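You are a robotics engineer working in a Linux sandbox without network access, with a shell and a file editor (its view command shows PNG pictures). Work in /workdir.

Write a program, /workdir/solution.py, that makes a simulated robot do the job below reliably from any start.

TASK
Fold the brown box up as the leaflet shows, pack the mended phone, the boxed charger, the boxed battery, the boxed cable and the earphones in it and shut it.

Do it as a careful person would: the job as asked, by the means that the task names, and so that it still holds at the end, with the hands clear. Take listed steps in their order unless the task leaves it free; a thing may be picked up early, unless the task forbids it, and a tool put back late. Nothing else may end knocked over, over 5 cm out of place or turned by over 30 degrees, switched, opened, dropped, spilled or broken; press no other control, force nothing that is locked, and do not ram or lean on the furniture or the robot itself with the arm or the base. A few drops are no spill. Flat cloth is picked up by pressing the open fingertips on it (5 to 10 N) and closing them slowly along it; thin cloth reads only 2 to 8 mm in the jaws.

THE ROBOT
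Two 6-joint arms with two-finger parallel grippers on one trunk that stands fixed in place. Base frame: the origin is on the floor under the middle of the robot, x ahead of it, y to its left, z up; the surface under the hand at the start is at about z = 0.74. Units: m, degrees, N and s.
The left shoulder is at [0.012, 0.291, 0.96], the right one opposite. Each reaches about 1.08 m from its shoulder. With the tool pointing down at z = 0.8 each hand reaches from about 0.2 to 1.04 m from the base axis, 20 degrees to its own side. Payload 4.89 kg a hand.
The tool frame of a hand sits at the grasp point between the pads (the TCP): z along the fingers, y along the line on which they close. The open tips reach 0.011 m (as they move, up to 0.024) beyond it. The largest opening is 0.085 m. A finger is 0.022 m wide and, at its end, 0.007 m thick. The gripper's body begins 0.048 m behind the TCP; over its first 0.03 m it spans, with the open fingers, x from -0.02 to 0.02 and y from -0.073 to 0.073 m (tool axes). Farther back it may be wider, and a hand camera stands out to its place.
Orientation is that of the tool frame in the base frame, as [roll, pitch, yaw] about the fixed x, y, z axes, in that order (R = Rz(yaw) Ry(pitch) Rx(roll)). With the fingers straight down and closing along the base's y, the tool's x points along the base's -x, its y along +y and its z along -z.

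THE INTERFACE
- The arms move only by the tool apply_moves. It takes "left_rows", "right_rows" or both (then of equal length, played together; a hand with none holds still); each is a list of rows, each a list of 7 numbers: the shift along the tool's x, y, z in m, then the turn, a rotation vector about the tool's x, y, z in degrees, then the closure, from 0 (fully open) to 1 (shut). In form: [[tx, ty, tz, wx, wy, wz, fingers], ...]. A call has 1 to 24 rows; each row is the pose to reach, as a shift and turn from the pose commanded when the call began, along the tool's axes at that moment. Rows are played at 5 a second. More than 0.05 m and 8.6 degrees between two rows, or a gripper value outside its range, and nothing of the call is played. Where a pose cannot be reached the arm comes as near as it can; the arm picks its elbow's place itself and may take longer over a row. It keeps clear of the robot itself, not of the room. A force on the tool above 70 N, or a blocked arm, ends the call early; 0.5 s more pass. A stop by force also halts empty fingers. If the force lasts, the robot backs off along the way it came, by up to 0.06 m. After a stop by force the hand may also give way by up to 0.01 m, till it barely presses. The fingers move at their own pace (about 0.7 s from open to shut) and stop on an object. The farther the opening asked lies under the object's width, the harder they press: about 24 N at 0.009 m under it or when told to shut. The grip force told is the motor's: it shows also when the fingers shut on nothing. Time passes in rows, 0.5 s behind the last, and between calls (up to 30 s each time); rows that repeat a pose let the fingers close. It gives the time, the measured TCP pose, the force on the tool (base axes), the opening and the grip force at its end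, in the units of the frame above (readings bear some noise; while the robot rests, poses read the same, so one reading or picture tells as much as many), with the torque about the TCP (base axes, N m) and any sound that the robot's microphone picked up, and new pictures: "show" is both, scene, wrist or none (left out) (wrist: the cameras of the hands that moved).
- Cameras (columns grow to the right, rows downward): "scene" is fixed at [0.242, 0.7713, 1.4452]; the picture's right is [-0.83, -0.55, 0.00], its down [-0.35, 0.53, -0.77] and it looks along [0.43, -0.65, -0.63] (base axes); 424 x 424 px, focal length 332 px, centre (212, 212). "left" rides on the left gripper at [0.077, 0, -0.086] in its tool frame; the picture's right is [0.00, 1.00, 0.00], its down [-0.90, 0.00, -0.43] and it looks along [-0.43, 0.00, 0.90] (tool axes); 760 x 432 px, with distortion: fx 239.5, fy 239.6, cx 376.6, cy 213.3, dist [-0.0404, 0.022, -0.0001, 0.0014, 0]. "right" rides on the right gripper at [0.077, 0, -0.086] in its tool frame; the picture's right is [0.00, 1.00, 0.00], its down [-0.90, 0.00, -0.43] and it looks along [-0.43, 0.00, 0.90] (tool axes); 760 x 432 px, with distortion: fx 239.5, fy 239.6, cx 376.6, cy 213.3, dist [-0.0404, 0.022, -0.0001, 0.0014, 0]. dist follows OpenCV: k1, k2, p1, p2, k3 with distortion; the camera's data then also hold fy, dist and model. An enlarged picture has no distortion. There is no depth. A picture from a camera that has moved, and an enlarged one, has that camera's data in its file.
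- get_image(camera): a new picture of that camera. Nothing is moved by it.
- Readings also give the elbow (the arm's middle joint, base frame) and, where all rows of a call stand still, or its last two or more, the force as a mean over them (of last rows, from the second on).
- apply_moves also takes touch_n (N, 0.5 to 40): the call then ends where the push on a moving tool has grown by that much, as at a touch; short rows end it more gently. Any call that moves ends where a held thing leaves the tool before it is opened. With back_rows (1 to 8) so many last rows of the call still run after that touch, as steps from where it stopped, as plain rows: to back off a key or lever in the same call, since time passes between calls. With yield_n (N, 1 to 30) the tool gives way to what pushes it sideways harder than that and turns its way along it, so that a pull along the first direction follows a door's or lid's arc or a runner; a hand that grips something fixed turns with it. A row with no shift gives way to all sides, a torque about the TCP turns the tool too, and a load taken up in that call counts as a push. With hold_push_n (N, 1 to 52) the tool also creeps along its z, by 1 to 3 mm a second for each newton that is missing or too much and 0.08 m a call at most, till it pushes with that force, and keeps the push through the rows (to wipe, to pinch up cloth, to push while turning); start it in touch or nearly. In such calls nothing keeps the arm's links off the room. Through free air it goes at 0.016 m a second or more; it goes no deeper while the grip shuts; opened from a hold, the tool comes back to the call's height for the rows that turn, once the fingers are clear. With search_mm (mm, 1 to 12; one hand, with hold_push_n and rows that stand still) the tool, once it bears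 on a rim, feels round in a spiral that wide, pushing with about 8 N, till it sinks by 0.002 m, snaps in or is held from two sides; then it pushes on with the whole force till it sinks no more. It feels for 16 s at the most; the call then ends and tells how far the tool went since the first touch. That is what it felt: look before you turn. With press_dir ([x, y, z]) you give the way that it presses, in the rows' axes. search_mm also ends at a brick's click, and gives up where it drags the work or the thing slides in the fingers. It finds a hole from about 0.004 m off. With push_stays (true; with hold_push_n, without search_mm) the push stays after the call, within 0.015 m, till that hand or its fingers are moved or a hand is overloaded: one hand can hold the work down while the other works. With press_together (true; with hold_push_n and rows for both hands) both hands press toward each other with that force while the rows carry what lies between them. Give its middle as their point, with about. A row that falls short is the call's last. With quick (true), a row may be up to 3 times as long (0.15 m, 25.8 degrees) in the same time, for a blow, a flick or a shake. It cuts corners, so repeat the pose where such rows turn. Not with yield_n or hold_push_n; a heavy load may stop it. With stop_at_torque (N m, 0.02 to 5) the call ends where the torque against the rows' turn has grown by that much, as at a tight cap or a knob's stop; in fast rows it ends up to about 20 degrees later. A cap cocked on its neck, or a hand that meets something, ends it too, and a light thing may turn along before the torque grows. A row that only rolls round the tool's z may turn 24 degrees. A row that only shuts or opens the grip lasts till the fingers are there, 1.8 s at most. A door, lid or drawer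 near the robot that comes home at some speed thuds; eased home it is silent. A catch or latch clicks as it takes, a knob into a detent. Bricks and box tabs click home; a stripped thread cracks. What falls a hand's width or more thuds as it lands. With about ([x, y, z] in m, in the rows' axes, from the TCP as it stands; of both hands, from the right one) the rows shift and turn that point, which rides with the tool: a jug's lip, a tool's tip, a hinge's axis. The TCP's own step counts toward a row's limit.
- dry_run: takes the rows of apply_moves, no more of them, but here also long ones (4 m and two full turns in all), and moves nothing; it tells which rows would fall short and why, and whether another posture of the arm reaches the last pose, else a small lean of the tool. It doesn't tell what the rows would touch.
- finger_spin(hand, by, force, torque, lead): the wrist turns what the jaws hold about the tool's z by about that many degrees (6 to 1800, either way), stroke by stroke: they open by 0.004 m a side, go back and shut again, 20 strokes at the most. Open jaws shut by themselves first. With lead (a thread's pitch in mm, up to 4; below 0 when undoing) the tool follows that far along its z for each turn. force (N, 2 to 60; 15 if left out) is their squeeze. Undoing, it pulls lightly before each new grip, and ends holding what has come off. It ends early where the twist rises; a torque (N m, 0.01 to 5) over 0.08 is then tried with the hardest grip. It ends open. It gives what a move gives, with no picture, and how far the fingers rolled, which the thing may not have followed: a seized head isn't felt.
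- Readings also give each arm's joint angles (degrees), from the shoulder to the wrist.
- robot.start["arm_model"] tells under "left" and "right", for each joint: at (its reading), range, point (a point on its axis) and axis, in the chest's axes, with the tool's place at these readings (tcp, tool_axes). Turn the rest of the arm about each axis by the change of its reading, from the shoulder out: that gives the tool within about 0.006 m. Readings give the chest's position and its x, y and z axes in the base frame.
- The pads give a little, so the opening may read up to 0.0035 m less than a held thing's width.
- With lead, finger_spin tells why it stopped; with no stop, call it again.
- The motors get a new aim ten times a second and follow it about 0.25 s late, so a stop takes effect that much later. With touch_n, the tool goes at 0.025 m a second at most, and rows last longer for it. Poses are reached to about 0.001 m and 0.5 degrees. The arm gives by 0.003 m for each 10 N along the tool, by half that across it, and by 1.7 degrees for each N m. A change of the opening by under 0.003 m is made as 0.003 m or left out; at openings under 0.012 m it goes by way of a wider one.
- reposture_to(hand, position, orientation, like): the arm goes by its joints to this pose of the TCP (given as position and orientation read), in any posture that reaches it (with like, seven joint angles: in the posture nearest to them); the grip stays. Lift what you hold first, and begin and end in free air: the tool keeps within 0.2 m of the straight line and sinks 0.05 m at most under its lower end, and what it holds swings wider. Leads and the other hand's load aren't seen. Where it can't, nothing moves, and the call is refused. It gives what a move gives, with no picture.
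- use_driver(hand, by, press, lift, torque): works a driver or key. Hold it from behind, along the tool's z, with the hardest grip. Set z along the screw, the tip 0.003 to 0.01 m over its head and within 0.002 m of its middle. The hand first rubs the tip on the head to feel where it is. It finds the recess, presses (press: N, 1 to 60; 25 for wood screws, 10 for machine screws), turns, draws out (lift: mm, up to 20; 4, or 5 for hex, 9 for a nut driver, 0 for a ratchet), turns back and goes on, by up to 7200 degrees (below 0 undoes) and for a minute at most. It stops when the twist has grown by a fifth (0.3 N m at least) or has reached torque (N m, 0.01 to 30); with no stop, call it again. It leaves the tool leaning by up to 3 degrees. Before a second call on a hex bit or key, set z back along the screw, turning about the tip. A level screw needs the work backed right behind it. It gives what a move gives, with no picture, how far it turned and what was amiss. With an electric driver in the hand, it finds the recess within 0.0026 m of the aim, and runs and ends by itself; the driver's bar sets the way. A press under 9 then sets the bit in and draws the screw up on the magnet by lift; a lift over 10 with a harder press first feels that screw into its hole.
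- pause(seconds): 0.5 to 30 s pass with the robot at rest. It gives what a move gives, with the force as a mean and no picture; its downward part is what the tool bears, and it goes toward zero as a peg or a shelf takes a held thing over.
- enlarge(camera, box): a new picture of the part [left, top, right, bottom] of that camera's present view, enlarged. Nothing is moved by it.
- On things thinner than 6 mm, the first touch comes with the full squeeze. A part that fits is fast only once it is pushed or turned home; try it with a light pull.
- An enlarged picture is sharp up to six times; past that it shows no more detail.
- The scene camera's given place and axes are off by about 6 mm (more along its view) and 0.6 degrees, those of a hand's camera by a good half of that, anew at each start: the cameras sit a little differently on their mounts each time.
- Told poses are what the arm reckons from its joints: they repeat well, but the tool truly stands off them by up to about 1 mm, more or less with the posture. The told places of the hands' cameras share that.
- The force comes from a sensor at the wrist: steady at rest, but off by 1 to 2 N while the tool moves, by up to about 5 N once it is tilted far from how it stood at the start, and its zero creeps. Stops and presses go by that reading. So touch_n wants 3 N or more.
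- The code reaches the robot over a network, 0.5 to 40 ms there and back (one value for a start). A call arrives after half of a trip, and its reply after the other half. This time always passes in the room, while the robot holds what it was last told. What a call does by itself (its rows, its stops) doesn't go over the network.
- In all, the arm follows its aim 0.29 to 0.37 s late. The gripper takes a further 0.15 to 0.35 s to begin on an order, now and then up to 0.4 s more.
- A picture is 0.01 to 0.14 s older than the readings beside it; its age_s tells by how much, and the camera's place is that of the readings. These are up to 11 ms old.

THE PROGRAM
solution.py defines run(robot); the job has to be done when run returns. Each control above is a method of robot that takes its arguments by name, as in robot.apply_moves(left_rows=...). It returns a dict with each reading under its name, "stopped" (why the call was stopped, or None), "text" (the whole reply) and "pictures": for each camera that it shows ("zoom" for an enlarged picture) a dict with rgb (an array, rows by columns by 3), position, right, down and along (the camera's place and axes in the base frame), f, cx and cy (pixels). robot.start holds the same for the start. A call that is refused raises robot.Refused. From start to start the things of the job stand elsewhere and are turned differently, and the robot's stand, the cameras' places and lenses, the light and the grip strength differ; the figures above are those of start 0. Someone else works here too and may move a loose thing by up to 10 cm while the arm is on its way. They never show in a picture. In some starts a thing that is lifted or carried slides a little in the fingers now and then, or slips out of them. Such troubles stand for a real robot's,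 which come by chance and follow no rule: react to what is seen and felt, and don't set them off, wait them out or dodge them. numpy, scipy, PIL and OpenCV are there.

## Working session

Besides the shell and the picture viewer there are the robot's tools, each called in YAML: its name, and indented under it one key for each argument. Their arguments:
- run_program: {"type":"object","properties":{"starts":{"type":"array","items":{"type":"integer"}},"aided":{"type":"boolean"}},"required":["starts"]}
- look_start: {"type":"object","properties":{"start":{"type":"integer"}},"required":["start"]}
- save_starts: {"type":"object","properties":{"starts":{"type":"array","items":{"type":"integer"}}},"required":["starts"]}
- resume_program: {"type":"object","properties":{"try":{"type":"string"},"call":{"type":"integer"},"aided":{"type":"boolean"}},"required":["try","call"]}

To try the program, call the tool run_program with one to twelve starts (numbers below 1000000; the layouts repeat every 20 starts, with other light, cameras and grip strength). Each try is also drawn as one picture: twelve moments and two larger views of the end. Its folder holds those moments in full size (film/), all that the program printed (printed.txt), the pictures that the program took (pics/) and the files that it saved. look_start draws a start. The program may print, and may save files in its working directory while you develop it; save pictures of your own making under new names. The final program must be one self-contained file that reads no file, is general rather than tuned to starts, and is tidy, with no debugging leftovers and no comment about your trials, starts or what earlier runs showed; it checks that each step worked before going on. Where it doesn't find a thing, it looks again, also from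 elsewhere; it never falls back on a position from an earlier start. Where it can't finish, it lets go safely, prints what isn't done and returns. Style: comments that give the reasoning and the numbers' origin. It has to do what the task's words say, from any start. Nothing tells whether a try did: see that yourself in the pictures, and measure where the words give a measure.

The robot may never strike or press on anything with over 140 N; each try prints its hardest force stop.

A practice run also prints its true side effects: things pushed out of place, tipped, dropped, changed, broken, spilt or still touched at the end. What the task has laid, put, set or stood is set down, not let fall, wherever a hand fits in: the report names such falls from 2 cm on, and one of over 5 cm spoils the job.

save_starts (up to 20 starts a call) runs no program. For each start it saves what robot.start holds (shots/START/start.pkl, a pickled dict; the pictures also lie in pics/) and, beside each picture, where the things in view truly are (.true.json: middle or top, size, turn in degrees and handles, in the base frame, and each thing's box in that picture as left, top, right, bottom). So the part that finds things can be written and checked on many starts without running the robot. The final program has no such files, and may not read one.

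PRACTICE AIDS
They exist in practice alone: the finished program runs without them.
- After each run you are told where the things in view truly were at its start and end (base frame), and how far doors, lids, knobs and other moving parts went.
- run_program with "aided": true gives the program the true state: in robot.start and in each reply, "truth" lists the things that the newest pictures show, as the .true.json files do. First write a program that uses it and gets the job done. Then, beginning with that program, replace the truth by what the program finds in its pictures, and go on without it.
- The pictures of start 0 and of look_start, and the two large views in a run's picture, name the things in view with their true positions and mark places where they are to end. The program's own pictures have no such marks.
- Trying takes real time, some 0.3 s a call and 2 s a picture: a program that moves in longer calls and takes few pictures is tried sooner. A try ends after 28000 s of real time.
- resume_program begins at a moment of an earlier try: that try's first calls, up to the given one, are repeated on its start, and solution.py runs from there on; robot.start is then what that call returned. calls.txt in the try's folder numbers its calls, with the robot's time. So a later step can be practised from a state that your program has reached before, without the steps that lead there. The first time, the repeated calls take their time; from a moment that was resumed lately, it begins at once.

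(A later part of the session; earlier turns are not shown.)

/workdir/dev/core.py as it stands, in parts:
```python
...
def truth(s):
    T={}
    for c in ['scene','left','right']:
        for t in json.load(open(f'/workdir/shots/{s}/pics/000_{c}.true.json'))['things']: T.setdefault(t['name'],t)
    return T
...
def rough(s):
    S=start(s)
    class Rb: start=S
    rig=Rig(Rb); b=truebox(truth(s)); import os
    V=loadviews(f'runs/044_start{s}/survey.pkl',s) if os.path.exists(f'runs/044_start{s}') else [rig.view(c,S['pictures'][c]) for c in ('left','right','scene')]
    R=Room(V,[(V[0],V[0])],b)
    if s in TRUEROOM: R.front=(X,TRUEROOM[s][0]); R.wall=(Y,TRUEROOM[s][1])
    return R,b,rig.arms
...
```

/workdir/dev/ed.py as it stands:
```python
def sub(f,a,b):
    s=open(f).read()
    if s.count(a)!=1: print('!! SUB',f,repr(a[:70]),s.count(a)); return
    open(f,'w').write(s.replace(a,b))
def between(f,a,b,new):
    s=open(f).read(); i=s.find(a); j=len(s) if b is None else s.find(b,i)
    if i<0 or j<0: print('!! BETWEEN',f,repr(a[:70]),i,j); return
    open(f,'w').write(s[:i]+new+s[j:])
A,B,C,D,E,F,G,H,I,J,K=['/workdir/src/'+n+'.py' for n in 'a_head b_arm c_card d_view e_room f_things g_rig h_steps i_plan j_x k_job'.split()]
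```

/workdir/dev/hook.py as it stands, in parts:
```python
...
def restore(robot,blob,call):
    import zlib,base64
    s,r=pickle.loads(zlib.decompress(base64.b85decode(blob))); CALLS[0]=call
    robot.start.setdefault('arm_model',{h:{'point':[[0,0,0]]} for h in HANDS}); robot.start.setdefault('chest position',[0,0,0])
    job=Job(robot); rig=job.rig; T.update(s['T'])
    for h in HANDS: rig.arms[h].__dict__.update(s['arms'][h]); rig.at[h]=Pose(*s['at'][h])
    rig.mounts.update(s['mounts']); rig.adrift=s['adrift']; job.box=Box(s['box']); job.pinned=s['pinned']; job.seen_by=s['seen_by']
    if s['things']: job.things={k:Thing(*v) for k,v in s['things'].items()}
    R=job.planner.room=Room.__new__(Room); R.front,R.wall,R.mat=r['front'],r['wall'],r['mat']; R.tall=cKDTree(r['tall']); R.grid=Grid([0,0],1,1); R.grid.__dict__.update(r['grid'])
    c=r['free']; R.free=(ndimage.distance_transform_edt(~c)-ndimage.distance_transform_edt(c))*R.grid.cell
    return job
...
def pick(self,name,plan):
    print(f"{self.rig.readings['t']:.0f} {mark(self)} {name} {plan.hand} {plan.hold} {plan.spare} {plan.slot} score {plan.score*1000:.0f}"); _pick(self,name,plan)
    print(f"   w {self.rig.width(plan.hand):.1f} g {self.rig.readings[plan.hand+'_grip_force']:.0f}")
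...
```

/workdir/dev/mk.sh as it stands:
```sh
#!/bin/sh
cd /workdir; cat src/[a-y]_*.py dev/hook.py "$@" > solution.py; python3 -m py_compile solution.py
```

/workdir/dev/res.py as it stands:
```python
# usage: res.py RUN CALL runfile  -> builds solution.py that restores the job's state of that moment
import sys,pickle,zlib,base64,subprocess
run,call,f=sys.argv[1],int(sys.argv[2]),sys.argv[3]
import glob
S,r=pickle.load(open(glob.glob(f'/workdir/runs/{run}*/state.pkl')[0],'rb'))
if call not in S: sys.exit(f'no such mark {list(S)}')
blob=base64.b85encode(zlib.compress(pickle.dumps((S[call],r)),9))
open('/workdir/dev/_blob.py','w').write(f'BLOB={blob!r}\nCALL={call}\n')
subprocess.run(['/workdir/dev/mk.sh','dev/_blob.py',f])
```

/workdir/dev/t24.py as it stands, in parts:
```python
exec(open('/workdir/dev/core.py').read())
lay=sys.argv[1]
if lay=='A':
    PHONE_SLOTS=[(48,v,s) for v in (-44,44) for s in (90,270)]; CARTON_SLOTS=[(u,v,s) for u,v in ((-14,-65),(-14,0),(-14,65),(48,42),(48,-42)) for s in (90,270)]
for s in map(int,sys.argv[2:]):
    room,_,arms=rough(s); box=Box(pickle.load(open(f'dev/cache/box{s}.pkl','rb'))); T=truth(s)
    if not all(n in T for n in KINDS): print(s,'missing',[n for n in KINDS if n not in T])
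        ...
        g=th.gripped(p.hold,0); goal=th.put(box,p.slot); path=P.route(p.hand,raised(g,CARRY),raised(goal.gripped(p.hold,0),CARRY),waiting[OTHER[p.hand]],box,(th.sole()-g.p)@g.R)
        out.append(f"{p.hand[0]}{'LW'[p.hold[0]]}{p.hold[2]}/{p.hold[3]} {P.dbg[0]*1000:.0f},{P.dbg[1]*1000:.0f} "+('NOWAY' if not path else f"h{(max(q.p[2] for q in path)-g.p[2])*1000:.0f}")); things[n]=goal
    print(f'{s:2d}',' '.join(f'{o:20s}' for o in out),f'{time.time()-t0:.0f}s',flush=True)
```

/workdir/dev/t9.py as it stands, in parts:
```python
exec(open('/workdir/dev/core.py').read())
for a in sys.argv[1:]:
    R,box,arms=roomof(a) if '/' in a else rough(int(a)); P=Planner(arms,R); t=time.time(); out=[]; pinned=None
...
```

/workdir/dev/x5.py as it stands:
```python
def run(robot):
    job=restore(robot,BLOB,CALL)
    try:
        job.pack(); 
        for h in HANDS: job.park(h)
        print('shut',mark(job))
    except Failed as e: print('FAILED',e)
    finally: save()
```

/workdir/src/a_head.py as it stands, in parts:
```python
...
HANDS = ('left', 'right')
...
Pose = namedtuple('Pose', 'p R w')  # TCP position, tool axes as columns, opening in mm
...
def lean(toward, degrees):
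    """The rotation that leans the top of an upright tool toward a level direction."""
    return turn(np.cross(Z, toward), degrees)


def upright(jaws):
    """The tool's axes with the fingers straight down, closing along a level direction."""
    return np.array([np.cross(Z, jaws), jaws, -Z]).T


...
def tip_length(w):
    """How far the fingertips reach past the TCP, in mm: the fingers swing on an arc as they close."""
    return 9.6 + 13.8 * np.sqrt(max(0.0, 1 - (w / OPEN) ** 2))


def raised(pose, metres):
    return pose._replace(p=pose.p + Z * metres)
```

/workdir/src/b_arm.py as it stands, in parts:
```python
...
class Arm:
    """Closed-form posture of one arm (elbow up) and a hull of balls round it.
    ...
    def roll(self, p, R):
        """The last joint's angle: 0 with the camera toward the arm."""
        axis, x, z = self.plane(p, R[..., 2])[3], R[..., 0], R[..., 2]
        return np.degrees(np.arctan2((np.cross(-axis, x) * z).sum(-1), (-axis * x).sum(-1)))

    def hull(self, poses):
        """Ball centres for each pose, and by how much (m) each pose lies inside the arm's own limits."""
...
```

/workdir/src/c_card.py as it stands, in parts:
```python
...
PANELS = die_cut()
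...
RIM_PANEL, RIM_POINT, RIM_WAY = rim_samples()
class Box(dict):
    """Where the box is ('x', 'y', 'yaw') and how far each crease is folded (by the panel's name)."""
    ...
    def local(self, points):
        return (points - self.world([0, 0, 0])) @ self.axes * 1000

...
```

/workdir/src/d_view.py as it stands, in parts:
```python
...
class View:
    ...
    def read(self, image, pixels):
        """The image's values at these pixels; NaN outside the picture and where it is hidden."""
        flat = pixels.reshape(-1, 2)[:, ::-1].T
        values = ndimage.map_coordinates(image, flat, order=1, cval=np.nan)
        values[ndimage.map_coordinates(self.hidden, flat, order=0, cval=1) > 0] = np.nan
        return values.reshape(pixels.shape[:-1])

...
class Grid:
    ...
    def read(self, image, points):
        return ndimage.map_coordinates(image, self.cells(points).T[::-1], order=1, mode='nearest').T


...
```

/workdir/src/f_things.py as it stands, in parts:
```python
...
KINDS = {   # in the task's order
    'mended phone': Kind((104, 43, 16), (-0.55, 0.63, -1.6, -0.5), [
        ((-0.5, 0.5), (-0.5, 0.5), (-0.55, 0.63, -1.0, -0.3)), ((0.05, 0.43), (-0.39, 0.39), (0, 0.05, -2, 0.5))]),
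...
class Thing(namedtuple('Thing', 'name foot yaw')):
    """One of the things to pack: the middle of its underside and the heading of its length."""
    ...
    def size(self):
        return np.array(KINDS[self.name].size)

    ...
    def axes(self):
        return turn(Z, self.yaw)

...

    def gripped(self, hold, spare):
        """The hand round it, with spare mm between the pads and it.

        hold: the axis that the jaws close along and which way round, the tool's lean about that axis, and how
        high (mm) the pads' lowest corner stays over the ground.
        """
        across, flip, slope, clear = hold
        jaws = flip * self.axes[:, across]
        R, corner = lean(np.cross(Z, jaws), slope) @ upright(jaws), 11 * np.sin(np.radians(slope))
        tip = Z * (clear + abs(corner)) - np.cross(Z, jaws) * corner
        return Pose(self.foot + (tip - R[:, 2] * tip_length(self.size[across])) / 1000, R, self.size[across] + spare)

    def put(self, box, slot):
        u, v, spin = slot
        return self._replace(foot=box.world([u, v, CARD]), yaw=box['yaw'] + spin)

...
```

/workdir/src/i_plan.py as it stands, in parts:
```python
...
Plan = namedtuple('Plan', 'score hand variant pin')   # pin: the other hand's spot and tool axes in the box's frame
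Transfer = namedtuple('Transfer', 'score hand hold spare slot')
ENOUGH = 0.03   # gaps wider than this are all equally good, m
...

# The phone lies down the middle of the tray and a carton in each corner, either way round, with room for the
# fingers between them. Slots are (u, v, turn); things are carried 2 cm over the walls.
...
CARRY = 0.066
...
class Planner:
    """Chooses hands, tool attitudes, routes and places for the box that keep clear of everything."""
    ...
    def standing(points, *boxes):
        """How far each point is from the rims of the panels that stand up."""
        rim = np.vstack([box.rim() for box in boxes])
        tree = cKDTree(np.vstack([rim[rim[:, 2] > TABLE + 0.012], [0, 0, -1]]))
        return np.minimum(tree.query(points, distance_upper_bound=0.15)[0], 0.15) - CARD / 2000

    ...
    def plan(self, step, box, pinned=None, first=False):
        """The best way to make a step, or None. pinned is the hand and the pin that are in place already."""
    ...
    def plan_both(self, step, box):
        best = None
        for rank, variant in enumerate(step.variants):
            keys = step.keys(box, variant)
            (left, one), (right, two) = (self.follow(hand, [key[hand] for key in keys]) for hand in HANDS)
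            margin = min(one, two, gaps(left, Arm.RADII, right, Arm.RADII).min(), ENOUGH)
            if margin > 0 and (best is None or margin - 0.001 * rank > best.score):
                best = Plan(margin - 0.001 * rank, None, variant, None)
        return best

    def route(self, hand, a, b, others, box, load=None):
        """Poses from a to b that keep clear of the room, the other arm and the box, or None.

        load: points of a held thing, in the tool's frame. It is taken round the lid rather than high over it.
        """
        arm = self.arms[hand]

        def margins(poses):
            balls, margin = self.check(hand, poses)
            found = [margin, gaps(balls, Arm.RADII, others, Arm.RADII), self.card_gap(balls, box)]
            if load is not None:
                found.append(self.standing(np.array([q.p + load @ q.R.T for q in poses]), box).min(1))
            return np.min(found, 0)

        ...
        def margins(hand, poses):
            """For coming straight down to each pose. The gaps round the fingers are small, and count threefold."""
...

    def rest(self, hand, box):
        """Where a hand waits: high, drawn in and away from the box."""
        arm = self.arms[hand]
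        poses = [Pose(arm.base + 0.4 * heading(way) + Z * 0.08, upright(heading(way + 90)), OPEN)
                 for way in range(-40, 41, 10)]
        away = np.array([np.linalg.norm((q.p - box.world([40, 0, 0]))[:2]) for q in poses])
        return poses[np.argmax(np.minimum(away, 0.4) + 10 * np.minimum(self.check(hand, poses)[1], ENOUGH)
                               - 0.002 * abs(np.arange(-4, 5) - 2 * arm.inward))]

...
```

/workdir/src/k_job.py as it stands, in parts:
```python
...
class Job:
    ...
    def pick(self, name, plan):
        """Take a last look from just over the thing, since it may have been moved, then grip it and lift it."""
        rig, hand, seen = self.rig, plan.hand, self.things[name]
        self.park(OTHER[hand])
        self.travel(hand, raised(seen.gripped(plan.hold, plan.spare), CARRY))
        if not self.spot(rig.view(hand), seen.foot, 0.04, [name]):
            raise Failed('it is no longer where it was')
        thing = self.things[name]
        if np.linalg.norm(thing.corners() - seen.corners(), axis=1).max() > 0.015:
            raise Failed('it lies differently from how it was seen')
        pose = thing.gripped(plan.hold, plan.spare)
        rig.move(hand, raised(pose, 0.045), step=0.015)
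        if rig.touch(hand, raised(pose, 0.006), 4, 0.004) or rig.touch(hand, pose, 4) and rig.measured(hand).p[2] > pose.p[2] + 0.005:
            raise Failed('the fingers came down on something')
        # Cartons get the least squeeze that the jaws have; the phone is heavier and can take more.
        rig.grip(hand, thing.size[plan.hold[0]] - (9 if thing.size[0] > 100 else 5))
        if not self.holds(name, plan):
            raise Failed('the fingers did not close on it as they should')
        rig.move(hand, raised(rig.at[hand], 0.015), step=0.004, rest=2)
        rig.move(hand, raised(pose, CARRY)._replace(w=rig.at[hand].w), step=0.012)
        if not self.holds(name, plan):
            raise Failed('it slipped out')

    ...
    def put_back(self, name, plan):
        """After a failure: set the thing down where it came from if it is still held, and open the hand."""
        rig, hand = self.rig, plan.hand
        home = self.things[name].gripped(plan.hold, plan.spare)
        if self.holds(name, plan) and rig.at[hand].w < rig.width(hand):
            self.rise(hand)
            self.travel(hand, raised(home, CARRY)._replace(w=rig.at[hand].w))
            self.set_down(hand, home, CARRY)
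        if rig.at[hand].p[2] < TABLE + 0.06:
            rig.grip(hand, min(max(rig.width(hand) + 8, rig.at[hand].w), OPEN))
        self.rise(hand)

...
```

```bash
cd /workdir && cat > /tmp/e.py <<'EOF'
exec(open('dev/ed.py').read())
between(F,"    def gripped(self, hold, spare):","    def put(self",'''    def gripped(self, hold, spare, tilt=0):
        """The hand round it, with spare mm between the pads and it.

        hold: the axis that the jaws close along and which way round, the tool's lean about that axis, and how
        high (mm) the pads' lowest corner stays over the ground. tilt leans the tool along that axis instead.
        """
        across, flip, slope, clear = hold
        jaws, w = flip * self.axes[:, across], self.size[across]
        R, corner = lean(jaws, tilt) @ lean(np.cross(Z, jaws), slope) @ upright(jaws), 11 * np.sin(np.radians(slope))
        tip = Z * (clear + abs(corner) + abs(tilt) * 0.2) - np.cross(Z, jaws) * corner
        return Pose(self.foot + (tip - R[:, 2] * tip_length(w)) / 1000, R, w + spare)

''')
between(I,"# The phone lies down the middle","CARRY = ",'''# Three cartons lie in a row along the front wall, the phone and the fourth carton along the back wall, with room for
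# the fingers between the rows. Slots are (u, v, turn); things are carried 2 cm over the walls.
PHONE_SLOTS = [(u, v, spin) for u, far in ((46, 38), (43, 32)) for v in (-far, far) for spin in (90, 270)]
CARTON_SLOTS = [(-16, v, spin) for v in (-65, 0, 65) for spin in (90, 270)] + [
    (u, v, spin) for u in (42, 48) for v in (-50, -44, 44, 50) for spin in (0, 90, 180, 270)]
''')
sub(I,"'score hand hold spare slot')","'score hand hold spare tilt slot')")
between(I,"        best = None\n        for hand, hold in [held]","    def rest(",'''        best = None
        for hand, hold in [held] if held else itertools.product(HANDS, holds):
            # Next to the wall the arm may need the hand tilted a little, though the pads then sit askew.
            takes = [(spare, tilt) for spare in (20, 12) for tilt in ((0, 5, -5, 9, -9) if hold[3] == 4 else (0,))]
            room = margins(hand, [thing.gripped(hold, *take) for take in takes]) if not held else np.full(len(takes), 0.02)
            costs = np.array([0.0005 * (20 - spare) + 0.0012 * abs(tilt) for spare, tilt in takes])
            k = np.argmax(np.where(room > 0, room - costs, -1))
            if room[k] <= 0 or not slots:
                continue
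            start, ends = thing.gripped(hold, 0), [thing.put(box, slot).gripped(hold, 8) for slot in slots]
            for slot, end, placing in zip(slots, ends, margins(hand, ends)):
                twist = abs(self.arms[hand].roll(*end[:2]) - self.arms[hand].roll(*start[:2]))
                score = (min(room[k], placing) + 0.2 * (room[k] + placing) - costs[k] - 0.0005 * hold[3]
                         - 0.0002 * abs(hold[2]) + 0.004 * hold[0] - twist / 60000 - 0.0001 * slot[0] * (thing.size[0] < 100))
                if placing > 0 and (best is None or score > best.score):
                    best = Transfer(score, hand, hold, *takes[k], slot); self.dbg = (room[k], placing)
        return best

''')
sub(K,"raised(seen.gripped(plan.hold, plan.spare), CARRY))","raised(seen.gripped(plan.hold, plan.spare, plan.tilt), CARRY))")
sub(K,"pose = thing.gripped(plan.hold, plan.spare)\n","pose = thing.gripped(plan.hold, plan.spare, plan.tilt)\n")
sub(K,"home = self.things[name].gripped(plan.hold, plan.spare)","home = self.things[name].gripped(plan.hold, plan.spare, plan.tilt)")
s=open('dev/t24.py').read()
s=s.replace("lay=sys.argv[1]\nif lay=='A':\n    PHONE_SLOTS=[(48,v,s) for v in (-44,44) for s in (90,270)]; CARTON_SLOTS=[(u,v,s) for u,v in ((-14,-65),(-14,0),(-14,65),(48,42),(48,-42)) for s in (90,270)]\n","").replace("sys.argv[2:]","sys.argv[1:]")
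s=s.replace("{p.hold[2]}/{p.hold[3]} ","{p.hold[2]}/{p.hold[3]}{'t%d'%p.tilt if p.tilt else ''} {p.slot[0]},{p.slot[1]} ").replace("o:20s","o:30s")
open('dev/t24.py','w').write(s)
EOF
python3 /tmp/e.py; (python3 dev/t24.py 0 1 2 3 4 5 6 7 8 9 > /tmp/a.txt 2>&1 &  python3 dev/t24.py 10 11 12 13 14 15 16 17 18 19 > /tmp/b.txt 2>&1; wait); cat /tmp/a.txt /tmp/b.txt
```

```text
 0 NONE                           rW-12/4 -16,0 20,19 h66        rW0/6 -16,-65 20,20 h66        rW0/4 -16,65 20,20 h66         rW0/4 42,44 20,20 h66          9s
 1 NONE                           lW24/14 -16,-65 20,20 h66      lW0/6 -16,0 20,20 h66          lW-44/4t-5 42,-44 17,20 h66    rW12/4 -16,65 20,20 h66        5s
 2 NONE                           rW12/4 -16,0 20,19 h66         rW0/6 -16,-65 20,20 h66        rW0/4 -16,65 20,20 h66         rW0/4 42,44 18,20 h66          7s
 3 NONE                           rW-12/4 -16,0 20,19 h66        rW0/6 -16,-65 20,20 h66        rW34/9 -16,65 20,20 h66        rW12/4 42,50 20,20 h66         7s
 4 NONE                           rW-12/4 -16,0 20,19 h66        rW0/6 -16,65 20,20 h66         rW0/4 -16,-65 20,20 h66        rW0/4 42,-44 20,20 h66         9s
 5 NONE                           rW-12/4 -16,0 20,19 h66        rW12/4 -16,65 20,20 h66        rW0/4 -16,-65 20,20 h66        rW-24/4 42,-44 20,19 h66       7s
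 6 NONE                           rW12/4 -16,0 20,19 h66         rW0/6 -16,65 20,20 h66         rL24/9 42,50 20,20 h66         rW12/4 -16,-65 20,20 h66       5s
 7 NONE                           lW12/4 -16,0 20,19 h66         lW12/4 -16,65 20,20 h66        lL24/9 42,44 20,20 h66         lL24/4 42,-44 20,20 h66        5s
 8 NONE                           rW12/4 -16,0 20,19 h66         rW0/6 -16,65 20,20 h66         rW24/4 -16,-65 20,19 h66       rW0/4 42,-44 20,20 h66         6s
 9 NONE                           rW-12/4 -16,0 20,19 h66        rW0/6 -16,65 20,20 h66         rW0/4 -16,-65 20,20 h66        rW0/4 42,44 20,20 h66          8s
10 NONE                           rW-12/4 -16,0 20,19 h66        rW0/6 -16,65 20,20 h66         rW0/4 -16,-65 20,20 h66        rW0/4 42,-44 20,20 h66         7s
11 NONE                           rW-12/4 -16,0 20,19 h66        rW0/6 -16,65 20,20 h66         rL-12/4 42,44 20,20 h66        rL-12/4 42,-44 20,20 h66       6s
12 NONE                           rW-12/4 -16,0 20,19 h66        rW0/6 -16,-65 20,20 h66        rW0/4 -16,65 20,20 h66         rW0/4 42,-44 19,20 h66         8s
13 NONE                           rW-24/14 -16,-65 20,20 h66     rW0/6 -16,0 20,20 h66          rW-24/4 -16,65 20,19 h66       rW0/4 42,-44 20,20 h66         5s
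14 NONE                           rW12/4 -16,0 20,19 h66         rW0/6 -16,65 20,20 h66         rW0/4 -16,-65 20,20 h66        rW-24/4 42,-44 20,19 h66       7s
15 NONE                           rW12/4 -16,0 20,19 h66         rW0/6 -16,-65 20,20 h66        rW0/4 -16,65 20,20 h66         rW24/4 42,44 20,20 h66         7s
16 NONE                           rW-12/4 -16,0 20,19 h66        rW0/6 -16,65 20,20 h66         rW0/4 -16,-65 20,20 h66        rW0/4 42,-44 20,20 h66         7s
17 NONE                           rW-12/4 -16,0 20,19 h66        rW0/6 -16,65 20,20 h66         rW12/4 -16,-65 20,20 h66       rW0/4 42,-44 20,20 h66         7s
18 NONE                           rW-12/4 -16,0 20,19 h66        rW0/6 -16,-65 20,20 h66        rW-12/4 -16,65 20,20 h66       rW0/4 42,44 20,20 h66          7s
19 NONE                           rW-12/4 -16,0 20,19 h66        rW0/6 -16,65 20,20 h66         rL-24/9 42,50 20,20 h66        rL-24/4 42,-44 20,20 h66       6s
```

```bash
cd /workdir && cat > dev/t25.py <<'EOF'
exec(open('/workdir/dev/core.py').read())
s=0
room,_,arms=rough(s); box=Box(pickle.load(open(f'dev/cache/box{s}.pkl','rb'))); T=truth(s)
print({k:round(v,1) for k,v in box.items()})
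rim=box.local(box.rim())
for k,n in enumerate(PANELS):
    r=rim[RIM_PANEL==k]; print(n,r.min(0).round(),r.max(0).round())
th=Thing('mended phone',np.zeros(3),0).put(box,(46,38,90)); P=Planner(arms,room)
for flip in (1,-1):
  for up in (0,0.013,0.026,0.04,0.066):
    b=arms['right'].hull([raised(th.gripped((1,flip,0,4),8),up)])[0][0]
    print(flip,up,((P.standing(b,box)-Arm.RADII)[19:]*1000).round())
EOF
python3 dev/t25.py
```

```text
{'x': np.float64(0.6), 'y': np.float64(0.1), 'yaw': np.float64(-18.3), 'base': 0.0, 'front wall': 90.0, 'wall top': 90.0, 'inner wall': 90.0, 'back wall': 90.0, 'lid': 90.5, 'flap': 92.0, 'left side': 90.0, 'left front ear': 90.0, 'left back ear': 90.0, 'left wing': 90.0, 'right side': 90.0, 'right front ear': 90.0, 'right back ear': 90.0, 'right wing': 90.0}
base [ -82. -112.    1.] [ 82. 112.   1.]
front wall [ -82. -112.    1.] [-81. 112.  46.]
wall top [ -82. -109.   46.] [-75. 109.  46.]
inner wall [ -75. -108.   -1.] [-75. 108.  46.]
back wall [  81. -111.    1.] [ 82. 111.  47.]
lid [ -72. -107.   45.] [ 82. 107.  47.]
flap [ -72. -100.    9.] [-70. 100.  45.]
left side [-80. 111.   1.] [ 80. 112.  47.]
left front ear [-78.  52.   4.] [-78. 111.  45.]
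left back ear [78. 59.  4.] [ 78. 111.  45.]
left wing [-64. 107.  10.] [ 76. 107.  47.]
right side [ -80. -112.    1.] [  80. -111.   47.]
right front ear [ -78. -111.    4.] [-78. -52.  45.]
right back ear [  78. -111.    4.] [ 78. -59.  45.]
right wing [ -64. -107.   10.] [  76. -107.   47.]
1 0 [41. 52. 62. 26. 53.  2. 54. -1. 53. 12.]
1 0.013 [53. 64. 70. 39. 58. 14. 54. -4. 53.  8.]
1 0.026 [65. 76. 79. 52. 64. 27. 56.  7. 53. -1.]
1 0.04 [78. 90. 90. 66. 73. 41. 61. 20. 53.  2.]
1 0.066 [104. 115. 111.  92.  92.  67.  75.  46.  62.  26.]
-1 0 [41. 44. 26. 62.  2. 53. -1. 54. 12. 53.]
-1 0.013 [53. 57. 39. 70. 14. 58. -4. 54.  8. 53.]
-1 0.026 [65. 70. 52. 79. 27. 64.  7. 56. -1. 53.]
-1 0.04 [78. 84. 66. 90. 41. 73. 20. 61.  2. 53.]
-1 0.066 [104. 110.  92. 111.  67.  92.  46.  75.  26.  62.]
```

```bash
cd /workdir && sed -i "s/'rb'))); T=truth(s)/'rb'))).but({'back wall':42.,'lid':0.,'flap':101.,'left wing':58.,'right wing':58.,'left back ear':88.,'right back ear':88.}); T=truth(s)/" dev/t24.py && (python3 dev/t24.py 0 1 2 3 4 5 6 7 8 9 > /tmp/a.txt 2>&1 &  python3 dev/t24.py 10 11 12 13 14 15 16 17 18 19 > /tmp/b.txt 2>&1; wait); cat /tmp/a.txt /tmp/b.txt
```

```text
 0 rW0/4 46,-38 20,20 h66         rW0/4 -16,65 20,19 h66         rW0/4 -16,-65 20,13 h66        rW0/4 -16,0 20,16 h66          lW0/9 48,44 20,15 h66          6s
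 1 lW0/4 46,-38 20,20 h66         lW24/4 -16,65 20,18 h66        lW0/4 -16,-65 20,12 h66        lW-34/4t-9 -16,0 16,15 h66     lW12/4 48,44 17,13 h66         4s
 2 rW0/4 46,-38 20,20 h66         rW0/4 -16,65 20,19 h66         rW0/4 -16,-65 20,12 h66        rW0/4 -16,0 20,15 h66          rW0/9 48,44 18,15 h66          5s
 3 rW0/4 46,-38 20,20 h66         rW-12/4 -16,65 20,20 h66       rW0/4 -16,-65 20,13 h66        rW24/4t5 -16,0 20,16 h66       rW0/9 48,44 16,15 h66          5s
 4 rW0/4 46,38 20,20 h66          rW0/4 -16,-65 20,19 h66        rW0/4 -16,65 20,12 h66         rW0/4 -16,0 20,16 h66          rW0/9 48,-44 20,15 h66         6s
 5 rW0/4 46,38 20,20 h66          rW0/4 -16,-65 20,19 h66        rW12/4 -16,65 20,13 h66        rW0/4 -16,0 20,16 h66          rW24/4 48,-44 20,13 h66        5s
 6 rW0/4 46,38 20,20 h66          rW0/4 -16,-65 20,19 h66        rW0/4 -16,65 20,12 h66         rW24/4t9 -16,0 20,16 h66       rW12/4 48,-44 20,13 h66        4s
 7 lW0/4 46,38 20,20 h66          lW0/4 -16,-65 20,19 h66        lW12/4 -16,65 20,12 h66        lW-34/4t9 -16,0 7,15 h66       lL24/4 48,-44 20,11 h66        4s
 8 rW0/4 46,38 20,20 h66          rW12/4 -16,-65 20,20 h66       rW0/4 -16,65 20,12 h66         rW24/9 -16,0 20,19 h66         rW0/9 48,-44 20,15 h66         4s
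 9 rW0/4 46,38 20,20 h66          rW0/4 -16,-65 20,19 h66        rW0/4 -16,65 20,12 h66         rW0/4 -16,0 20,16 h66          rW0/9 48,-44 20,15 h66         5s
10 rW-34/4 43,32 20,20 h66        rW-12/4 -16,-65 20,20 h66      rW0/4 -16,65 20,3 h66          rW0/4 -16,0 20,7 h66           rW0/4 42,-50 20,2 h66          4s
11 rW0/4 46,38 20,20 h66          rW0/4 -16,-65 20,19 h66        rW0/4 -16,65 20,12 h66         rW0/4t9 -16,0 16,16 h66        rL-12/4 48,-44 20,12 h66       4s
12 rW0/4 46,38 20,20 h66          rW0/4 -16,-65 20,19 h66        rW0/4 -16,0 20,13 h66          rW0/4 -16,65 20,16 h66         rW0/9 48,-44 19,15 h66         6s
13 rW-24/4 46,-38 20,20 h66       rW-24/4 -16,65 20,18 h66       rW0/4 -16,-65 20,13 h66        rW-24/9 -16,0 20,19 h66        rW0/9 48,44 20,15 h66          3s
14 rW0/4 46,38 20,20 h66          rW0/4 -16,-65 20,19 h66        rW0/4 -16,65 20,12 h66         rW0/4 -16,0 20,15 h66          rW24/4 48,-44 20,13 h66        5s
15 rW0/4 43,32 20,20 h66          rW0/4 -16,-65 20,19 h66        rW0/4 -16,0 20,3 h66           rW0/4 -16,65 20,6 h66          rW24/4 42,-50 20,2 h66         4s
16 rW0/4t9 46,38 10,20 h66        rW0/4 -16,-65 20,19 h66        rW0/4 -16,65 20,13 h66         rW0/4 -16,0 20,15 h66          rW0/9 48,-44 20,15 h66         5s
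17 rW0/4 46,38 20,20 h66          rW0/4 -16,-65 20,19 h66        rW0/4 -16,65 20,13 h66         rW0/4 -16,0 16,16 h66          rW0/9 48,-44 20,15 h66         5s
18 rW0/4 46,-38 20,20 h66         rW-12/4 -16,65 20,20 h66       rW0/4 -16,-65 20,13 h66        rW-12/9 -16,0 20,18 h66        rW0/9 48,44 20,15 h66          5s
19 rW0/4 43,32 20,20 h66          rW0/4 -16,-65 20,19 h66        rW0/4 -16,65 20,3 h66          lW-44/4t-9 -16,0 20,7 h66      lW-44/4 42,-50 20,2 h66        4s
```

```bash
cd /workdir && cat > /tmp/e.py <<'EOF'
exec(open('dev/ed.py').read())
sub(I,"[(u, v, spin) for u, far in ((46, 38), (43, 32)) for v in (-far, far) for spin in (90, 270)]","[(46, v, spin) for v in (-38, 38) for spin in (90, 270)]")
sub(I,"[(-16, v, spin)","[(-18, v, spin)")
sub('dev/hook.py',"{plan.spare} {plan.slot}","{plan.spare} t{plan.tilt} {plan.slot}")
EOF
python3 /tmp/e.py; python3 dev/res.py 061 282 dev/x5.py; ls runs/061*
```

```text
calls.txt
film
film.png
log.pkl
pics
printed.txt
solution.py
state.pkl
```

resume_program:
  try: "061_start0"
  call: 282
  aided: true

```text
start 0: the program crashed; ended at 742 s after 2 calls; force stops 0; side effects: none; picture: runs/063_start0/film.png
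truly, at the start (base frame, m): brown box middle [0.643, 0.075, 0.741], turned -108.0 degrees; mended phone middle [0.765, -0.308, 0.754], turned 103.0 degrees; brown box inside top [0.645, 0.075, 0.743], turned -108.0 degrees; boxed charger middle [0.681, -0.349, 0.758], turned 96.0 degrees; boxed battery middle [0.662, -0.245, 0.754], turned 105.0 degrees; boxed cable middle [0.593, -0.365, 0.755], turned 102.0 degrees; earphones middle [0.574, -0.262, 0.755], turned 94.0 degrees; brown box front wall middle [0.544, 0.108, 0.741], turned to -0.0 degrees (shut 90.0, open 0.0); brown box wall top middle [0.52, 0.116, 0.741], turned to -0.0 degrees (shut 90.0, open 0.0); brown box inner wall middle [0.495, 0.124, 0.741], turned to -0.0 degrees (shut 90.0, open 0.0); brown box right front ear middle [0.5, -0.019, 0.741], turned to -0.0 degrees (shut 90.0, open 0.0); brown box left front ear middle [0.584, 0.236, 0.741], turned to -0.0 degrees (shut 90.0, open 0.0); brown box right side middle [0.601, -0.052, 0.741], turned to 0.0 degrees (shut 90.0, open 0.0); brown box left side middle [0.685, 0.203, 0.741], turned to 0.0 degrees (shut 90.0, open 0.0); brown box back wall middle [0.742, 0.043, 0.741], turned to -0.0 degrees (shut 90.0, open 0.0); brown box right back ear middle [0.7, -0.084, 0.741], turned to 0.0 degrees (shut 90.0, open 0.0)
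truly, at the end (base frame, m): brown box middle [0.547, 0.053, 0.741], turned -101.0 degrees; mended phone middle [0.765, -0.308, 0.754], turned 103.0 degrees; brown box inside top [0.549, 0.053, 0.743], turned -101.0 degrees; boxed charger middle [0.681, -0.349, 0.758], turned 96.0 degrees; boxed battery middle [0.662, -0.245, 0.754], turned 105.0 degrees; boxed cable middle [0.593, -0.365, 0.755], turned 102.0 degrees; earphones middle [0.574, -0.262, 0.755], turned 94.0 degrees; small black mat middle [0.666, -0.295, 0.743], turned 100.0 degrees; brown box right lid wing middle [0.693, -0.093, 0.83], turned to 57.4 degrees (shut 90.0, open 0.0); brown box right back ear middle [0.61, -0.046, 0.764], turned to 85.9 degrees (shut 90.0, open 0.0); brown box lid flap middle [0.766, 0.012, 0.876], turned to 101.5 degrees (shut 90.0, open 0.0); brown box lid middle [0.721, 0.021, 0.817], turned to 0.1 degrees (shut 90.0, open 0.0); brown box right side middle [0.527, -0.057, 0.764], turned to 89.6 degrees (shut 90.0, open 0.0); white plug middle [0.577, 0.619, 0.751], turned -90.0 degrees; white lead middle [0.484, 0.665, 0.749]; brown box back wall middle [0.645, 0.035, 0.756], turned to 38.2 degrees (shut 90.0, open 0.0)
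truly, parts that move: brown box front wall turns from 90 (shut) to 0 (open) degrees: -0 at the start, -0 to 90.6 on the way, 89.3 at the end; brown box wall top turns from 90 (shut) to 0 (open) degrees: -0 at the start, -0 to 98.3 on the way, 88.4 at the end; brown box inner wall turns from 90 (shut) to 0 (open) degrees: -0 at the start, -0 to 104.5 on the way, 90.7 at the end; brown box right front ear turns from 90 (shut) to 0 (open) degrees: -0 at the start, -73.3 to 143.8 on the way, 89.6 at the end; brown box left front ear turns from 90 (shut) to 0 (open) degrees: -0 at the start, -73.9 to 146 on the way, 89.6 at the end; brown box right side turns from 90 (shut) to 0 (open) degrees: 0 at the start, 0 to 159.2 on the way, 89.6 at the end; brown box left side turns from 90 (shut) to 0 (open) degrees: 0 at the start, 0 to 159.4 on the way, 89.3 at the end; brown box back wall turns from 90 (shut) to 0 (open) degrees: -0 at the start, -0.1 to 82.8 on the way, 38.2 at the end
Traceback (most recent call last):
  File "solution.py", line 2167, in run
    job.pack();
    ~~~~~~~~^^
  File "solution.py", line 2017, in pack
    self.bring(name)
    ~~~~~~~~~~^^^^^^
  File "solution.py", line 1982, in bring
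    self.search(name)
    ~~~~~~~~~~~^^^^^^
  File "solution.py", line 1896, in search
    if name in self.spot(view, place, 0.24, KINDS):
               ~~~~~~~~~^^^^^^^^^^^^^^^^^^^^^^^^^^
  File "solution.py", line 2142, in spot
    seen=_spot(self,view,near,reach,names)
  File "solution.py", line 1870, in spot
    finder = Finder(view, self.box, self.planner.room)
  File "solution.py", line 749, in __init__
    spots = room.spots[::2, ::2].reshape(-1, 3)
            ^^^^^^^^^^
AttributeError: 'Room' object has no attribute 'spots'
```

```bash
cd /workdir && sed -i "s/    c=r\['free'\]; R.free=/    R.spots=R.grid.points(); c=r['free']; R.free=/" dev/hook.py && python3 dev/res.py 061 282 dev/x5.py
```

```text
(no output)
```

resume_program:
  try: "061_start0"
  call: 282
  aided: true

```text
start 0: the program ran to its end; ended at 996 s after 139 calls; force stops 0; side effects: none; picture: runs/064_start0/film.png
truly, at the start (base frame, m): brown box middle [0.643, 0.075, 0.741], turned -108.0 degrees; mended phone middle [0.765, -0.308, 0.754], turned 103.0 degrees; brown box inside top [0.645, 0.075, 0.743], turned -108.0 degrees; boxed charger middle [0.681, -0.349, 0.758], turned 96.0 degrees; boxed battery middle [0.662, -0.245, 0.754], turned 105.0 degrees; boxed cable middle [0.593, -0.365, 0.755], turned 102.0 degrees; earphones middle [0.574, -0.262, 0.755], turned 94.0 degrees; brown box front wall middle [0.544, 0.108, 0.741], turned to -0.0 degrees (shut 90.0, open 0.0); brown box wall top middle [0.52, 0.116, 0.741], turned to -0.0 degrees (shut 90.0, open 0.0); brown box inner wall middle [0.495, 0.124, 0.741], turned to -0.0 degrees (shut 90.0, open 0.0); brown box right front ear middle [0.5, -0.019, 0.741], turned to -0.0 degrees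 (shut 90.0, open 0.0); brown box left front ear middle [0.584, 0.236, 0.741], turned to -0.0 degrees (shut 90.0, open 0.0); brown box right side middle [0.601, -0.052, 0.741], turned to 0.0 degrees (shut 90.0, open 0.0); brown box left side middle [0.685, 0.203, 0.741], turned to 0.0 degrees (shut 90.0, open 0.0); brown box back wall middle [0.742, 0.043, 0.741], turned to -0.0 degrees (shut 90.0, open 0.0); brown box right back ear middle [0.7, -0.084, 0.741], turned to 0.0 degrees (shut 90.0, open 0.0)
truly, at the end (base frame, m): brown box middle [0.547, 0.053, 0.741], turned -101.0 degrees; mended phone middle [0.585, 0.006, 0.751], turned 79.0 degrees; brown box inside top [0.549, 0.053, 0.743], turned -101.0 degrees; boxed charger middle [0.53, 0.054, 0.755], turned 79.0 degrees; boxed battery middle [0.517, -0.008, 0.751], turned 79.0 degrees; boxed cable middle [0.539, 0.113, 0.752], turned 79.0 degrees; earphones middle [0.597, 0.09, 0.752], turned 81.0 degrees; small black mat middle [0.666, -0.295, 0.743], turned 100.0 degrees; white plug middle [0.577, 0.619, 0.751], turned -90.0 degrees; white lead middle [0.484, 0.665, 0.749]; brown box right lid wing middle [0.702, -0.094, 0.82], turned to 57.3 degrees (shut 90.0, open 0.0); white plug middle [0.577, 0.711, 0.751], turned -90.0 degrees; mini computer middle [0.692, 0.647, 0.774], turned -90.0 degrees; brown box lid flap middle [0.78, 0.01, 0.86], turned to 101.5 degrees (shut 90.0, open 0.0); brown box lid middle [0.729, 0.019, 0.806], turned to -0.9 degrees (shut 90.0, open 0.0); brown box left side middle [0.568, 0.163, 0.764], turned to 89.3 degrees (shut 90.0, open 0.0)
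truly, parts that move: brown box front wall turns from 90 (shut) to 0 (open) degrees: -0 at the start, -0 to 89.3 on the way, 89.3 at the end; brown box wall top turns from 90 (shut) to 0 (open) degrees: -0 at the start, -0 to 88.4 on the way, 88.4 at the end; brown box inner wall turns from 90 (shut) to 0 (open) degrees: -0 at the start, -0 to 90.7 on the way, 90.7 at the end; brown box right front ear turns from 90 (shut) to 0 (open) degrees: -0 at the start, -0 to 89.6 on the way, 89.6 at the end; brown box left front ear turns from 90 (shut) to 0 (open) degrees: -0 at the start, -0 to -0 on the way, -0 at the end; brown box right side turns from 90 (shut) to 0 (open) degrees: 0 at the start, 0 to 89.6 on the way, 89.6 at the end; brown box left side turns from 90 (shut) to 0 (open) degrees: 0 at the start, 0 to 89.3 on the way, 89.3 at the end; brown box back wall turns from 90 (shut) to 0 (open) degrees: -0 at the start, -0 to 38.2 on the way, 32.7 at the end
   spot pho:1/0 cha:1/1 bat:0/1 cab:2/1 ear:2/0
742 #284 mended phone right (1, 1, 0, 4) 20 t0 (46, -38, 90) score 29
   spot pho:1/1
   w 42.8 g 19
   spot pho:0/0
770 #300 boxed charger right (0, 1, 0, 4) 20 t0 (-18, 0, 90) score 27
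   spot cha:0/1
   stop 784.8 stopped in row 5 (right hand): the held thing left the tool; the comma
boxed charger: the right hand was stopped: stopped in row 5 (right hand): the held thing left the tool; the commanded pose is now the measured one
   spot pho:- cha:1/0 bat:1/1 cab:2/0 ear:1/0
787 #311 boxed charger right (0, 1, 0, 4) 20 t0 (-18, 0, 90) score 27
   spot cha:1/0
   w 55.5 g 10
   spot cha:-
   spot pho:2/0 cha:1/-1 bat:- cab:366/-129 ear:-
823 #330 boxed battery right (1, -1, 0, np.int64(6)) 20 t0 (-18, -65, 90) score 30
   spot bat:1/1
   w 40.0 g 18
   spot bat:1/-1
856 #347 boxed cable left (1, 1, 24, 4) 20 t0 (-18, 65, 270) score 24
   spot cab:-
boxed cable: it is no longer where it was
   spot pho:1/-2 cha:2/0 bat:- cab:- ear:-
   spot pho:- cha:- bat:- cab:2/0 ear:1/0
879 #356 boxed cable right (1, 1, 0, 4) 20 t0 (-18, 65, 90) score 30
   spot cab:2/0
   w 37.6 g 9
   spot cab:0/-1
910 #375 earphones left (1, 1, 0, np.int64(9)) 20 t0 (42, 50, 90) score -0
   spot ear:0/1
   w 40.0 g 10
   spot ear:1/0
   spot pho:2/0 cha:1/-1 bat:- cab:1/-1 ear:1/-2
   spot bat:-
950 #399 boxed battery left (1, 1, 0, np.int64(6)) 12 t0 (-18, -65, 90) score 26
   spot bat:-
boxed battery: it is no longer where it was
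   spot pho:1/0 cha:4/-1 bat:- cab:0/-1 ear:1/-1
   spot pho:- cha:- bat:- cab:- ear:-
   spot pho:2/0 cha:1/-1 bat:- cab:1/-1 ear:1/0
   spot pho:1/0 cha:- bat:- cab:2/0 ear:2/0
   spot pho:2/0 cha:- bat:- cab:- ear:18/0
   spot pho:- cha:- bat:- cab:- ear:-
   spot pho:5/0 cha:- bat:- cab:97/14 ear:18/2
   spot pho:- cha:- bat:- cab:- ear:-
FAILED the boxed battery was not found
```

```bash
cd /workdir; cat runs/064*/printed.txt
```

```text
   spot pho:1/0 cha:1/1 bat:0/1 cab:2/1 ear:2/0
742 #284 mended phone right (1, 1, 0, 4) 20 t0 (46, -38, 90) score 29
   spot pho:1/1
   w 42.8 g 19
   spot pho:0/0
770 #300 boxed charger right (0, 1, 0, 4) 20 t0 (-18, 0, 90) score 27
   spot cha:0/1
   stop 784.8 stopped in row 5 (right hand): the held thing left the tool; the comma
boxed charger: the right hand was stopped: stopped in row 5 (right hand): the held thing left the tool; the commanded pose is now the measured one
   spot pho:- cha:1/0 bat:1/1 cab:2/0 ear:1/0
787 #311 boxed charger right (0, 1, 0, 4) 20 t0 (-18, 0, 90) score 27
   spot cha:1/0
   w 55.5 g 10
   spot cha:-
   spot pho:2/0 cha:1/-1 bat:- cab:366/-129 ear:-
823 #330 boxed battery right (1, -1, 0, np.int64(6)) 20 t0 (-18, -65, 90) score 30
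   spot bat:1/1
   w 40.0 g 18
   spot bat:1/-1
856 #347 boxed cable left (1, 1, 24, 4) 20 t0 (-18, 65, 270) score 24
   spot cab:-
boxed cable: it is no longer where it was
   spot pho:1/-2 cha:2/0 bat:- cab:- ear:-
   spot pho:- cha:- bat:- cab:2/0 ear:1/0
879 #356 boxed cable right (1, 1, 0, 4) 20 t0 (-18, 65, 90) score 30
   spot cab:2/0
   w 37.6 g 9
   spot cab:0/-1
910 #375 earphones left (1, 1, 0, np.int64(9)) 20 t0 (42, 50, 90) score -0
   spot ear:0/1
   w 40.0 g 10
   spot ear:1/0
   spot pho:2/0 cha:1/-1 bat:- cab:1/-1 ear:1/-2
   spot bat:-
950 #399 boxed battery left (1, 1, 0, np.int64(6)) 12 t0 (-18, -65, 90) score 26
   spot bat:-
boxed battery: it is no longer where it was
   spot pho:1/0 cha:4/-1 bat:- cab:0/-1 ear:1/-1
   spot pho:- cha:- bat:- cab:- ear:-
   spot pho:2/0 cha:1/-1 bat:- cab:1/-1 ear:1/0
   spot pho:1/0 cha:- bat:- cab:2/0 ear:2/0
   spot pho:2/0 cha:- bat:- cab:- ear:18/0
   spot pho:- cha:- bat:- cab:- ear:-
   spot pho:5/0 cha:- bat:- cab:97/14 ear:18/2
   spot pho:- cha:- bat:- cab:- ear:-
FAILED the boxed battery was not found
```

```bash
cd /workdir && cat dev/core.py dev/show.py; cat dev/t22.py; ls runs/064*/pics | head -50
```

```text
import os,glob,pickle,json,time,sys
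from PIL import Image
for f in sorted(glob.glob('/workdir/src/[a-y]_*.py')): exec(compile(open(f).read(),f,'exec'))
np.set_printoptions(precision=4,suppress=True,linewidth=200)
def start(s): return pickle.load(open(f'/workdir/shots/{s}/start.pkl','rb'))
def truth(s):
    T={}
    for c in ['scene','left','right']:
        for t in json.load(open(f'/workdir/shots/{s}/pics/000_{c}.true.json'))['things']: T.setdefault(t['name'],t)
    return T
def truebox(T):
    b=T['brown box']; C=np.array(b['centre'][:2]); A=[];B=[]
    for n,t in T.items():
        k={'left side':(0,111.5),'right side':(0,-111.5),'front wall':(-81.5,0),'back wall':(81.5,0)}.get(n[10:])
        if k and 'pivot' in t: A.append(k); B.append(t['pivot'][:2])
    A=np.array(A+[(0,0)])/1000; B=np.array(B+[C]); a=A-A.mean(0); c=B-B.mean(0)
    th=np.degrees(np.arctan2((a[:,0]*c[:,1]-a[:,1]*c[:,0]).sum(),(a*c).sum())) if len(A)>2 else b['yaw']+90
    C=B.mean(0)-turn(Z,th)[:2,:2]@A.mean(0)
    box=Box.flat(C[0],C[1],th)
    for n,t in T.items():
        k=n[10:].replace('lid wing','wing').replace('lid flap','flap')
        if 'now' in t and k in PANELS: box[k]=t['now']
    return box
def overlay(view,box,scale=1):
    im=view.rgb.copy(); im[view.hidden>0]//=2; im[...,2][view.hidden>0]+=60
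    im=cv2.resize(im,None,fx=scale,fy=scale,interpolation=cv2.INTER_CUBIC)
    _,_,px,n=outline_points(view,box); off=find_edges(view,px,n,2)
    for p,o in zip(px,off): cv2.circle(im,tuple(np.round((p+.5)*scale-.5).astype(int)),1,(0,255,0) if abs(o)<1.2 else (255,0,0),-1)
    return im
def loadviews(path,s):
    D=pickle.load(open(path,'rb')); m={c:np.zeros(6) for c in('left','right','scene')}; S=start(s%20); arms={h:Arm(S,h) for h in HANDS}; V=[]
    for c,p,at in D:
        v=View(p,c,m)
        for h in HANDS:
            sh=slice(0,16) if h==c else slice(None); v.hide(arms[h].hull([Pose(*at[h])])[0][0][sh],Arm.RADII[sh])
        V.append(v)
    return V
def err(b,tb): return np.round([(b['x']-tb['x'])*1000,(b['y']-tb['y'])*1000,wrap(b['yaw']-tb['yaw'])],1)
def loadlog(path):
    L=pickle.load(open(path+'/log.pkl','rb')); s=int(path.split('start')[1].split('_')[0])%20; S=start(s); arms={h:Arm(S,h) for h in HANDS}
    m={k:v.copy() for k,v in L[-1]['mounts'].items()}
    for e in L:
        p=dict(e['picture']); p['rgb']=cv2.imdecode(np.frombuffer(p['rgb'],np.uint8),-1); c=e['camera']; v=View(p,c,m)
        for h in HANDS:
            sh=slice(0,16) if h==c else slice(None); v.hide(arms[h].hull([Pose(*e['at'][h])])[0][0][sh],Arm.RADII[sh])
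        e['view']=v; e['box']=Box(e['box'])
    return L,arms
class Fake:
    """kinematic stand-in for the robot: blank pictures, exact moves"""
TRUEROOM={0:(.39,-.59),2:(.43,-.62),3:(.336,-.59),4:(.336,-.71),5:(.44,-.60),6:(.29,-.68),8:(.34,-.68),9:(.336,-.70),10:(.385,-.655),11:(.44,-.64),12:(.43,-.62),13:(.435,-.56),14:(.335,-.65),15:(.385,-.62),16:(.488,-.56),17:(.39,-.62),18:(.488,-.59),19:(.34,-.55)}
def roomof(path):
    L,arms=loadlog(path); n=[i for i,e in enumerate(L) if e['by'][-1]=='survey' and e['camera']=='scene'][-1]
    V=[e['view'] for e in L[:n+1]]; pair=[e['view'] for e in L if 'look_beyond' in e['by']]; V=[v for v in V if v not in pair[1::2]]
    return Room(V,list(zip(pair[::2],pair[1::2])),L[n]['box']),L[n]['box'],arms
def rough(s):
    S=start(s)
    class Rb: start=S
    rig=Rig(Rb); b=truebox(truth(s)); import os
    V=loadviews(f'runs/044_start{s}/survey.pkl',s) if os.path.exists(f'runs/044_start{s}') else [rig.view(c,S['pictures'][c]) for c in ('left','right','scene')]
    R=Room(V,[(V[0],V[0])],b)
    if s in TRUEROOM: R.front=(X,TRUEROOM[s][0]); R.wall=(Y,TRUEROOM[s][1])
    return R,b,rig.arms
def drawroom(R,V,boxes=(),scale=2):
    g=R.grid; im=np.dstack([R.agreed(np.array([v.from_above(v.rgb[...,k],g) for v in V]),0.5) for k in range(3)]).astype('u1')
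    for n,d in (R.front,R.wall): im[abs(R.spots@n-d)<0.002]=(255,0,0)
    im[abs(R.free)<0.005]=(0,255,0)
    for p in R.tall.data[:-1]:
        c=np.round(g.cells(p)).astype(int)
        if (c>=0).all() and (c<g.size).all(): im[c[1],c[0]]=(255,0,255) if p[2]>TABLE+0.3 else (0,0,255)
    for b in boxes:
        for c in np.round(g.cells(b.rim())).astype(int): im[c[1],c[0]]=(255,255,0)
    return cv2.resize(np.ascontiguousarray(im.transpose(1,0,2)[::-1,::-1][90:370,40:430]),None,fx=scale,fy=scale,interpolation=cv2.INTER_NEAREST)
exec(open('/workdir/dev/core.py').read())
L,arms=loadlog(sys.argv[1]); ims=[]
for t in sys.argv[2:]:
    i=min(range(len(L)),key=lambda i:abs(L[i]['t']-float(t))); e=L[i]; b=L[min(i+1,len(L)-1)]['box']
    im=overlay(e['view'],b); cv2.putText(im,f"{i} {e['t']} {e['camera']}",(5,20),0,0.6,(255,255,0),2); ims.append(im if im.shape[1]==760 else cv2.resize(im,(760,432)))
if len(ims)%2: ims.append(ims[0]*0)
Image.fromarray(np.vstack([np.hstack(ims[i:i+2]) for i in range(0,len(ims),2)])).save('pics/t.png')
exec(open('/workdir/dev/core.py').read())
def test(tag,v,box,room,T,seen):
    t0=time.time()
    try: F=Finder(v,box,room)
    except Failed as e: print(tag,e); return
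    out=[]
    for n in KINDS:
        th=F.find(n,room.mat.mean(0),0.24)
        if th is None: out.append(f'-({F.share:.2f}{"!" if n in seen else ""})')
        elif n not in T: out.append(f'?({F.share:.2f})')
        else: out.append(f"{np.linalg.norm(th.foot[:2]-T[n]['centre'][:2])*1000:.1f}/{wrap(th.yaw-T[n]['yaw']):.0f}({F.share:.2f})")
    print(tag,' '.join(f'{o:18s}' for o in out),f'{time.time()-t0:.1f}s')
if len(sys.argv)>1:
  for r in sys.argv[1:]:
    L,arms=loadlog(r); room=roomof(r)[0]
    for e in L:
        if e['by'][-2:] in (['run','look'],['survey','look']): test(r[5:]+e['camera'][0],e['view'],e['box'],room,e['truth'],KINDS)
else:
  for s in range(20):
    room,b,arms=rough(s); st=start(s); m={c:np.zeros(6) for c in('left','right','scene')}
    for cam in ('left',):
        seen={x['name'] for x in json.load(open(f'shots/{s}/pics/000_{cam}.true.json'))['things']}
        test(f'{s:2d}{cam[0]}',View(st['pictures'][cam],cam,m),b,room,truth(s),seen)
335_right.json
335_right.png
337_right.json
337_right.png
345_right.json
345_right.png
346_scene.json
346_scene.png
351_right.json
351_right.png
353_right.json
353_right.png
362_right.json
362_right.png
364_right.json
364_right.png
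373_right.json
373_right.png
374_scene.json
374_scene.png
379_right.json
379_right.png
382_left.json
382_left.png
385_right.json
385_right.png
393_right.json
393_right.png
394_scene.json
394_scene.png
399_right.json
399_right.png
402_left.json
402_left.png
406_right.json
406_right.png
408_right.json
408_right.png
410_right.json
410_right.png
419_right.json
419_right.png
420_scene.json
420_scene.png
422_right.json
422_right.png
423_scene.json
423_scene.png
428_right.json
428_right.png
```

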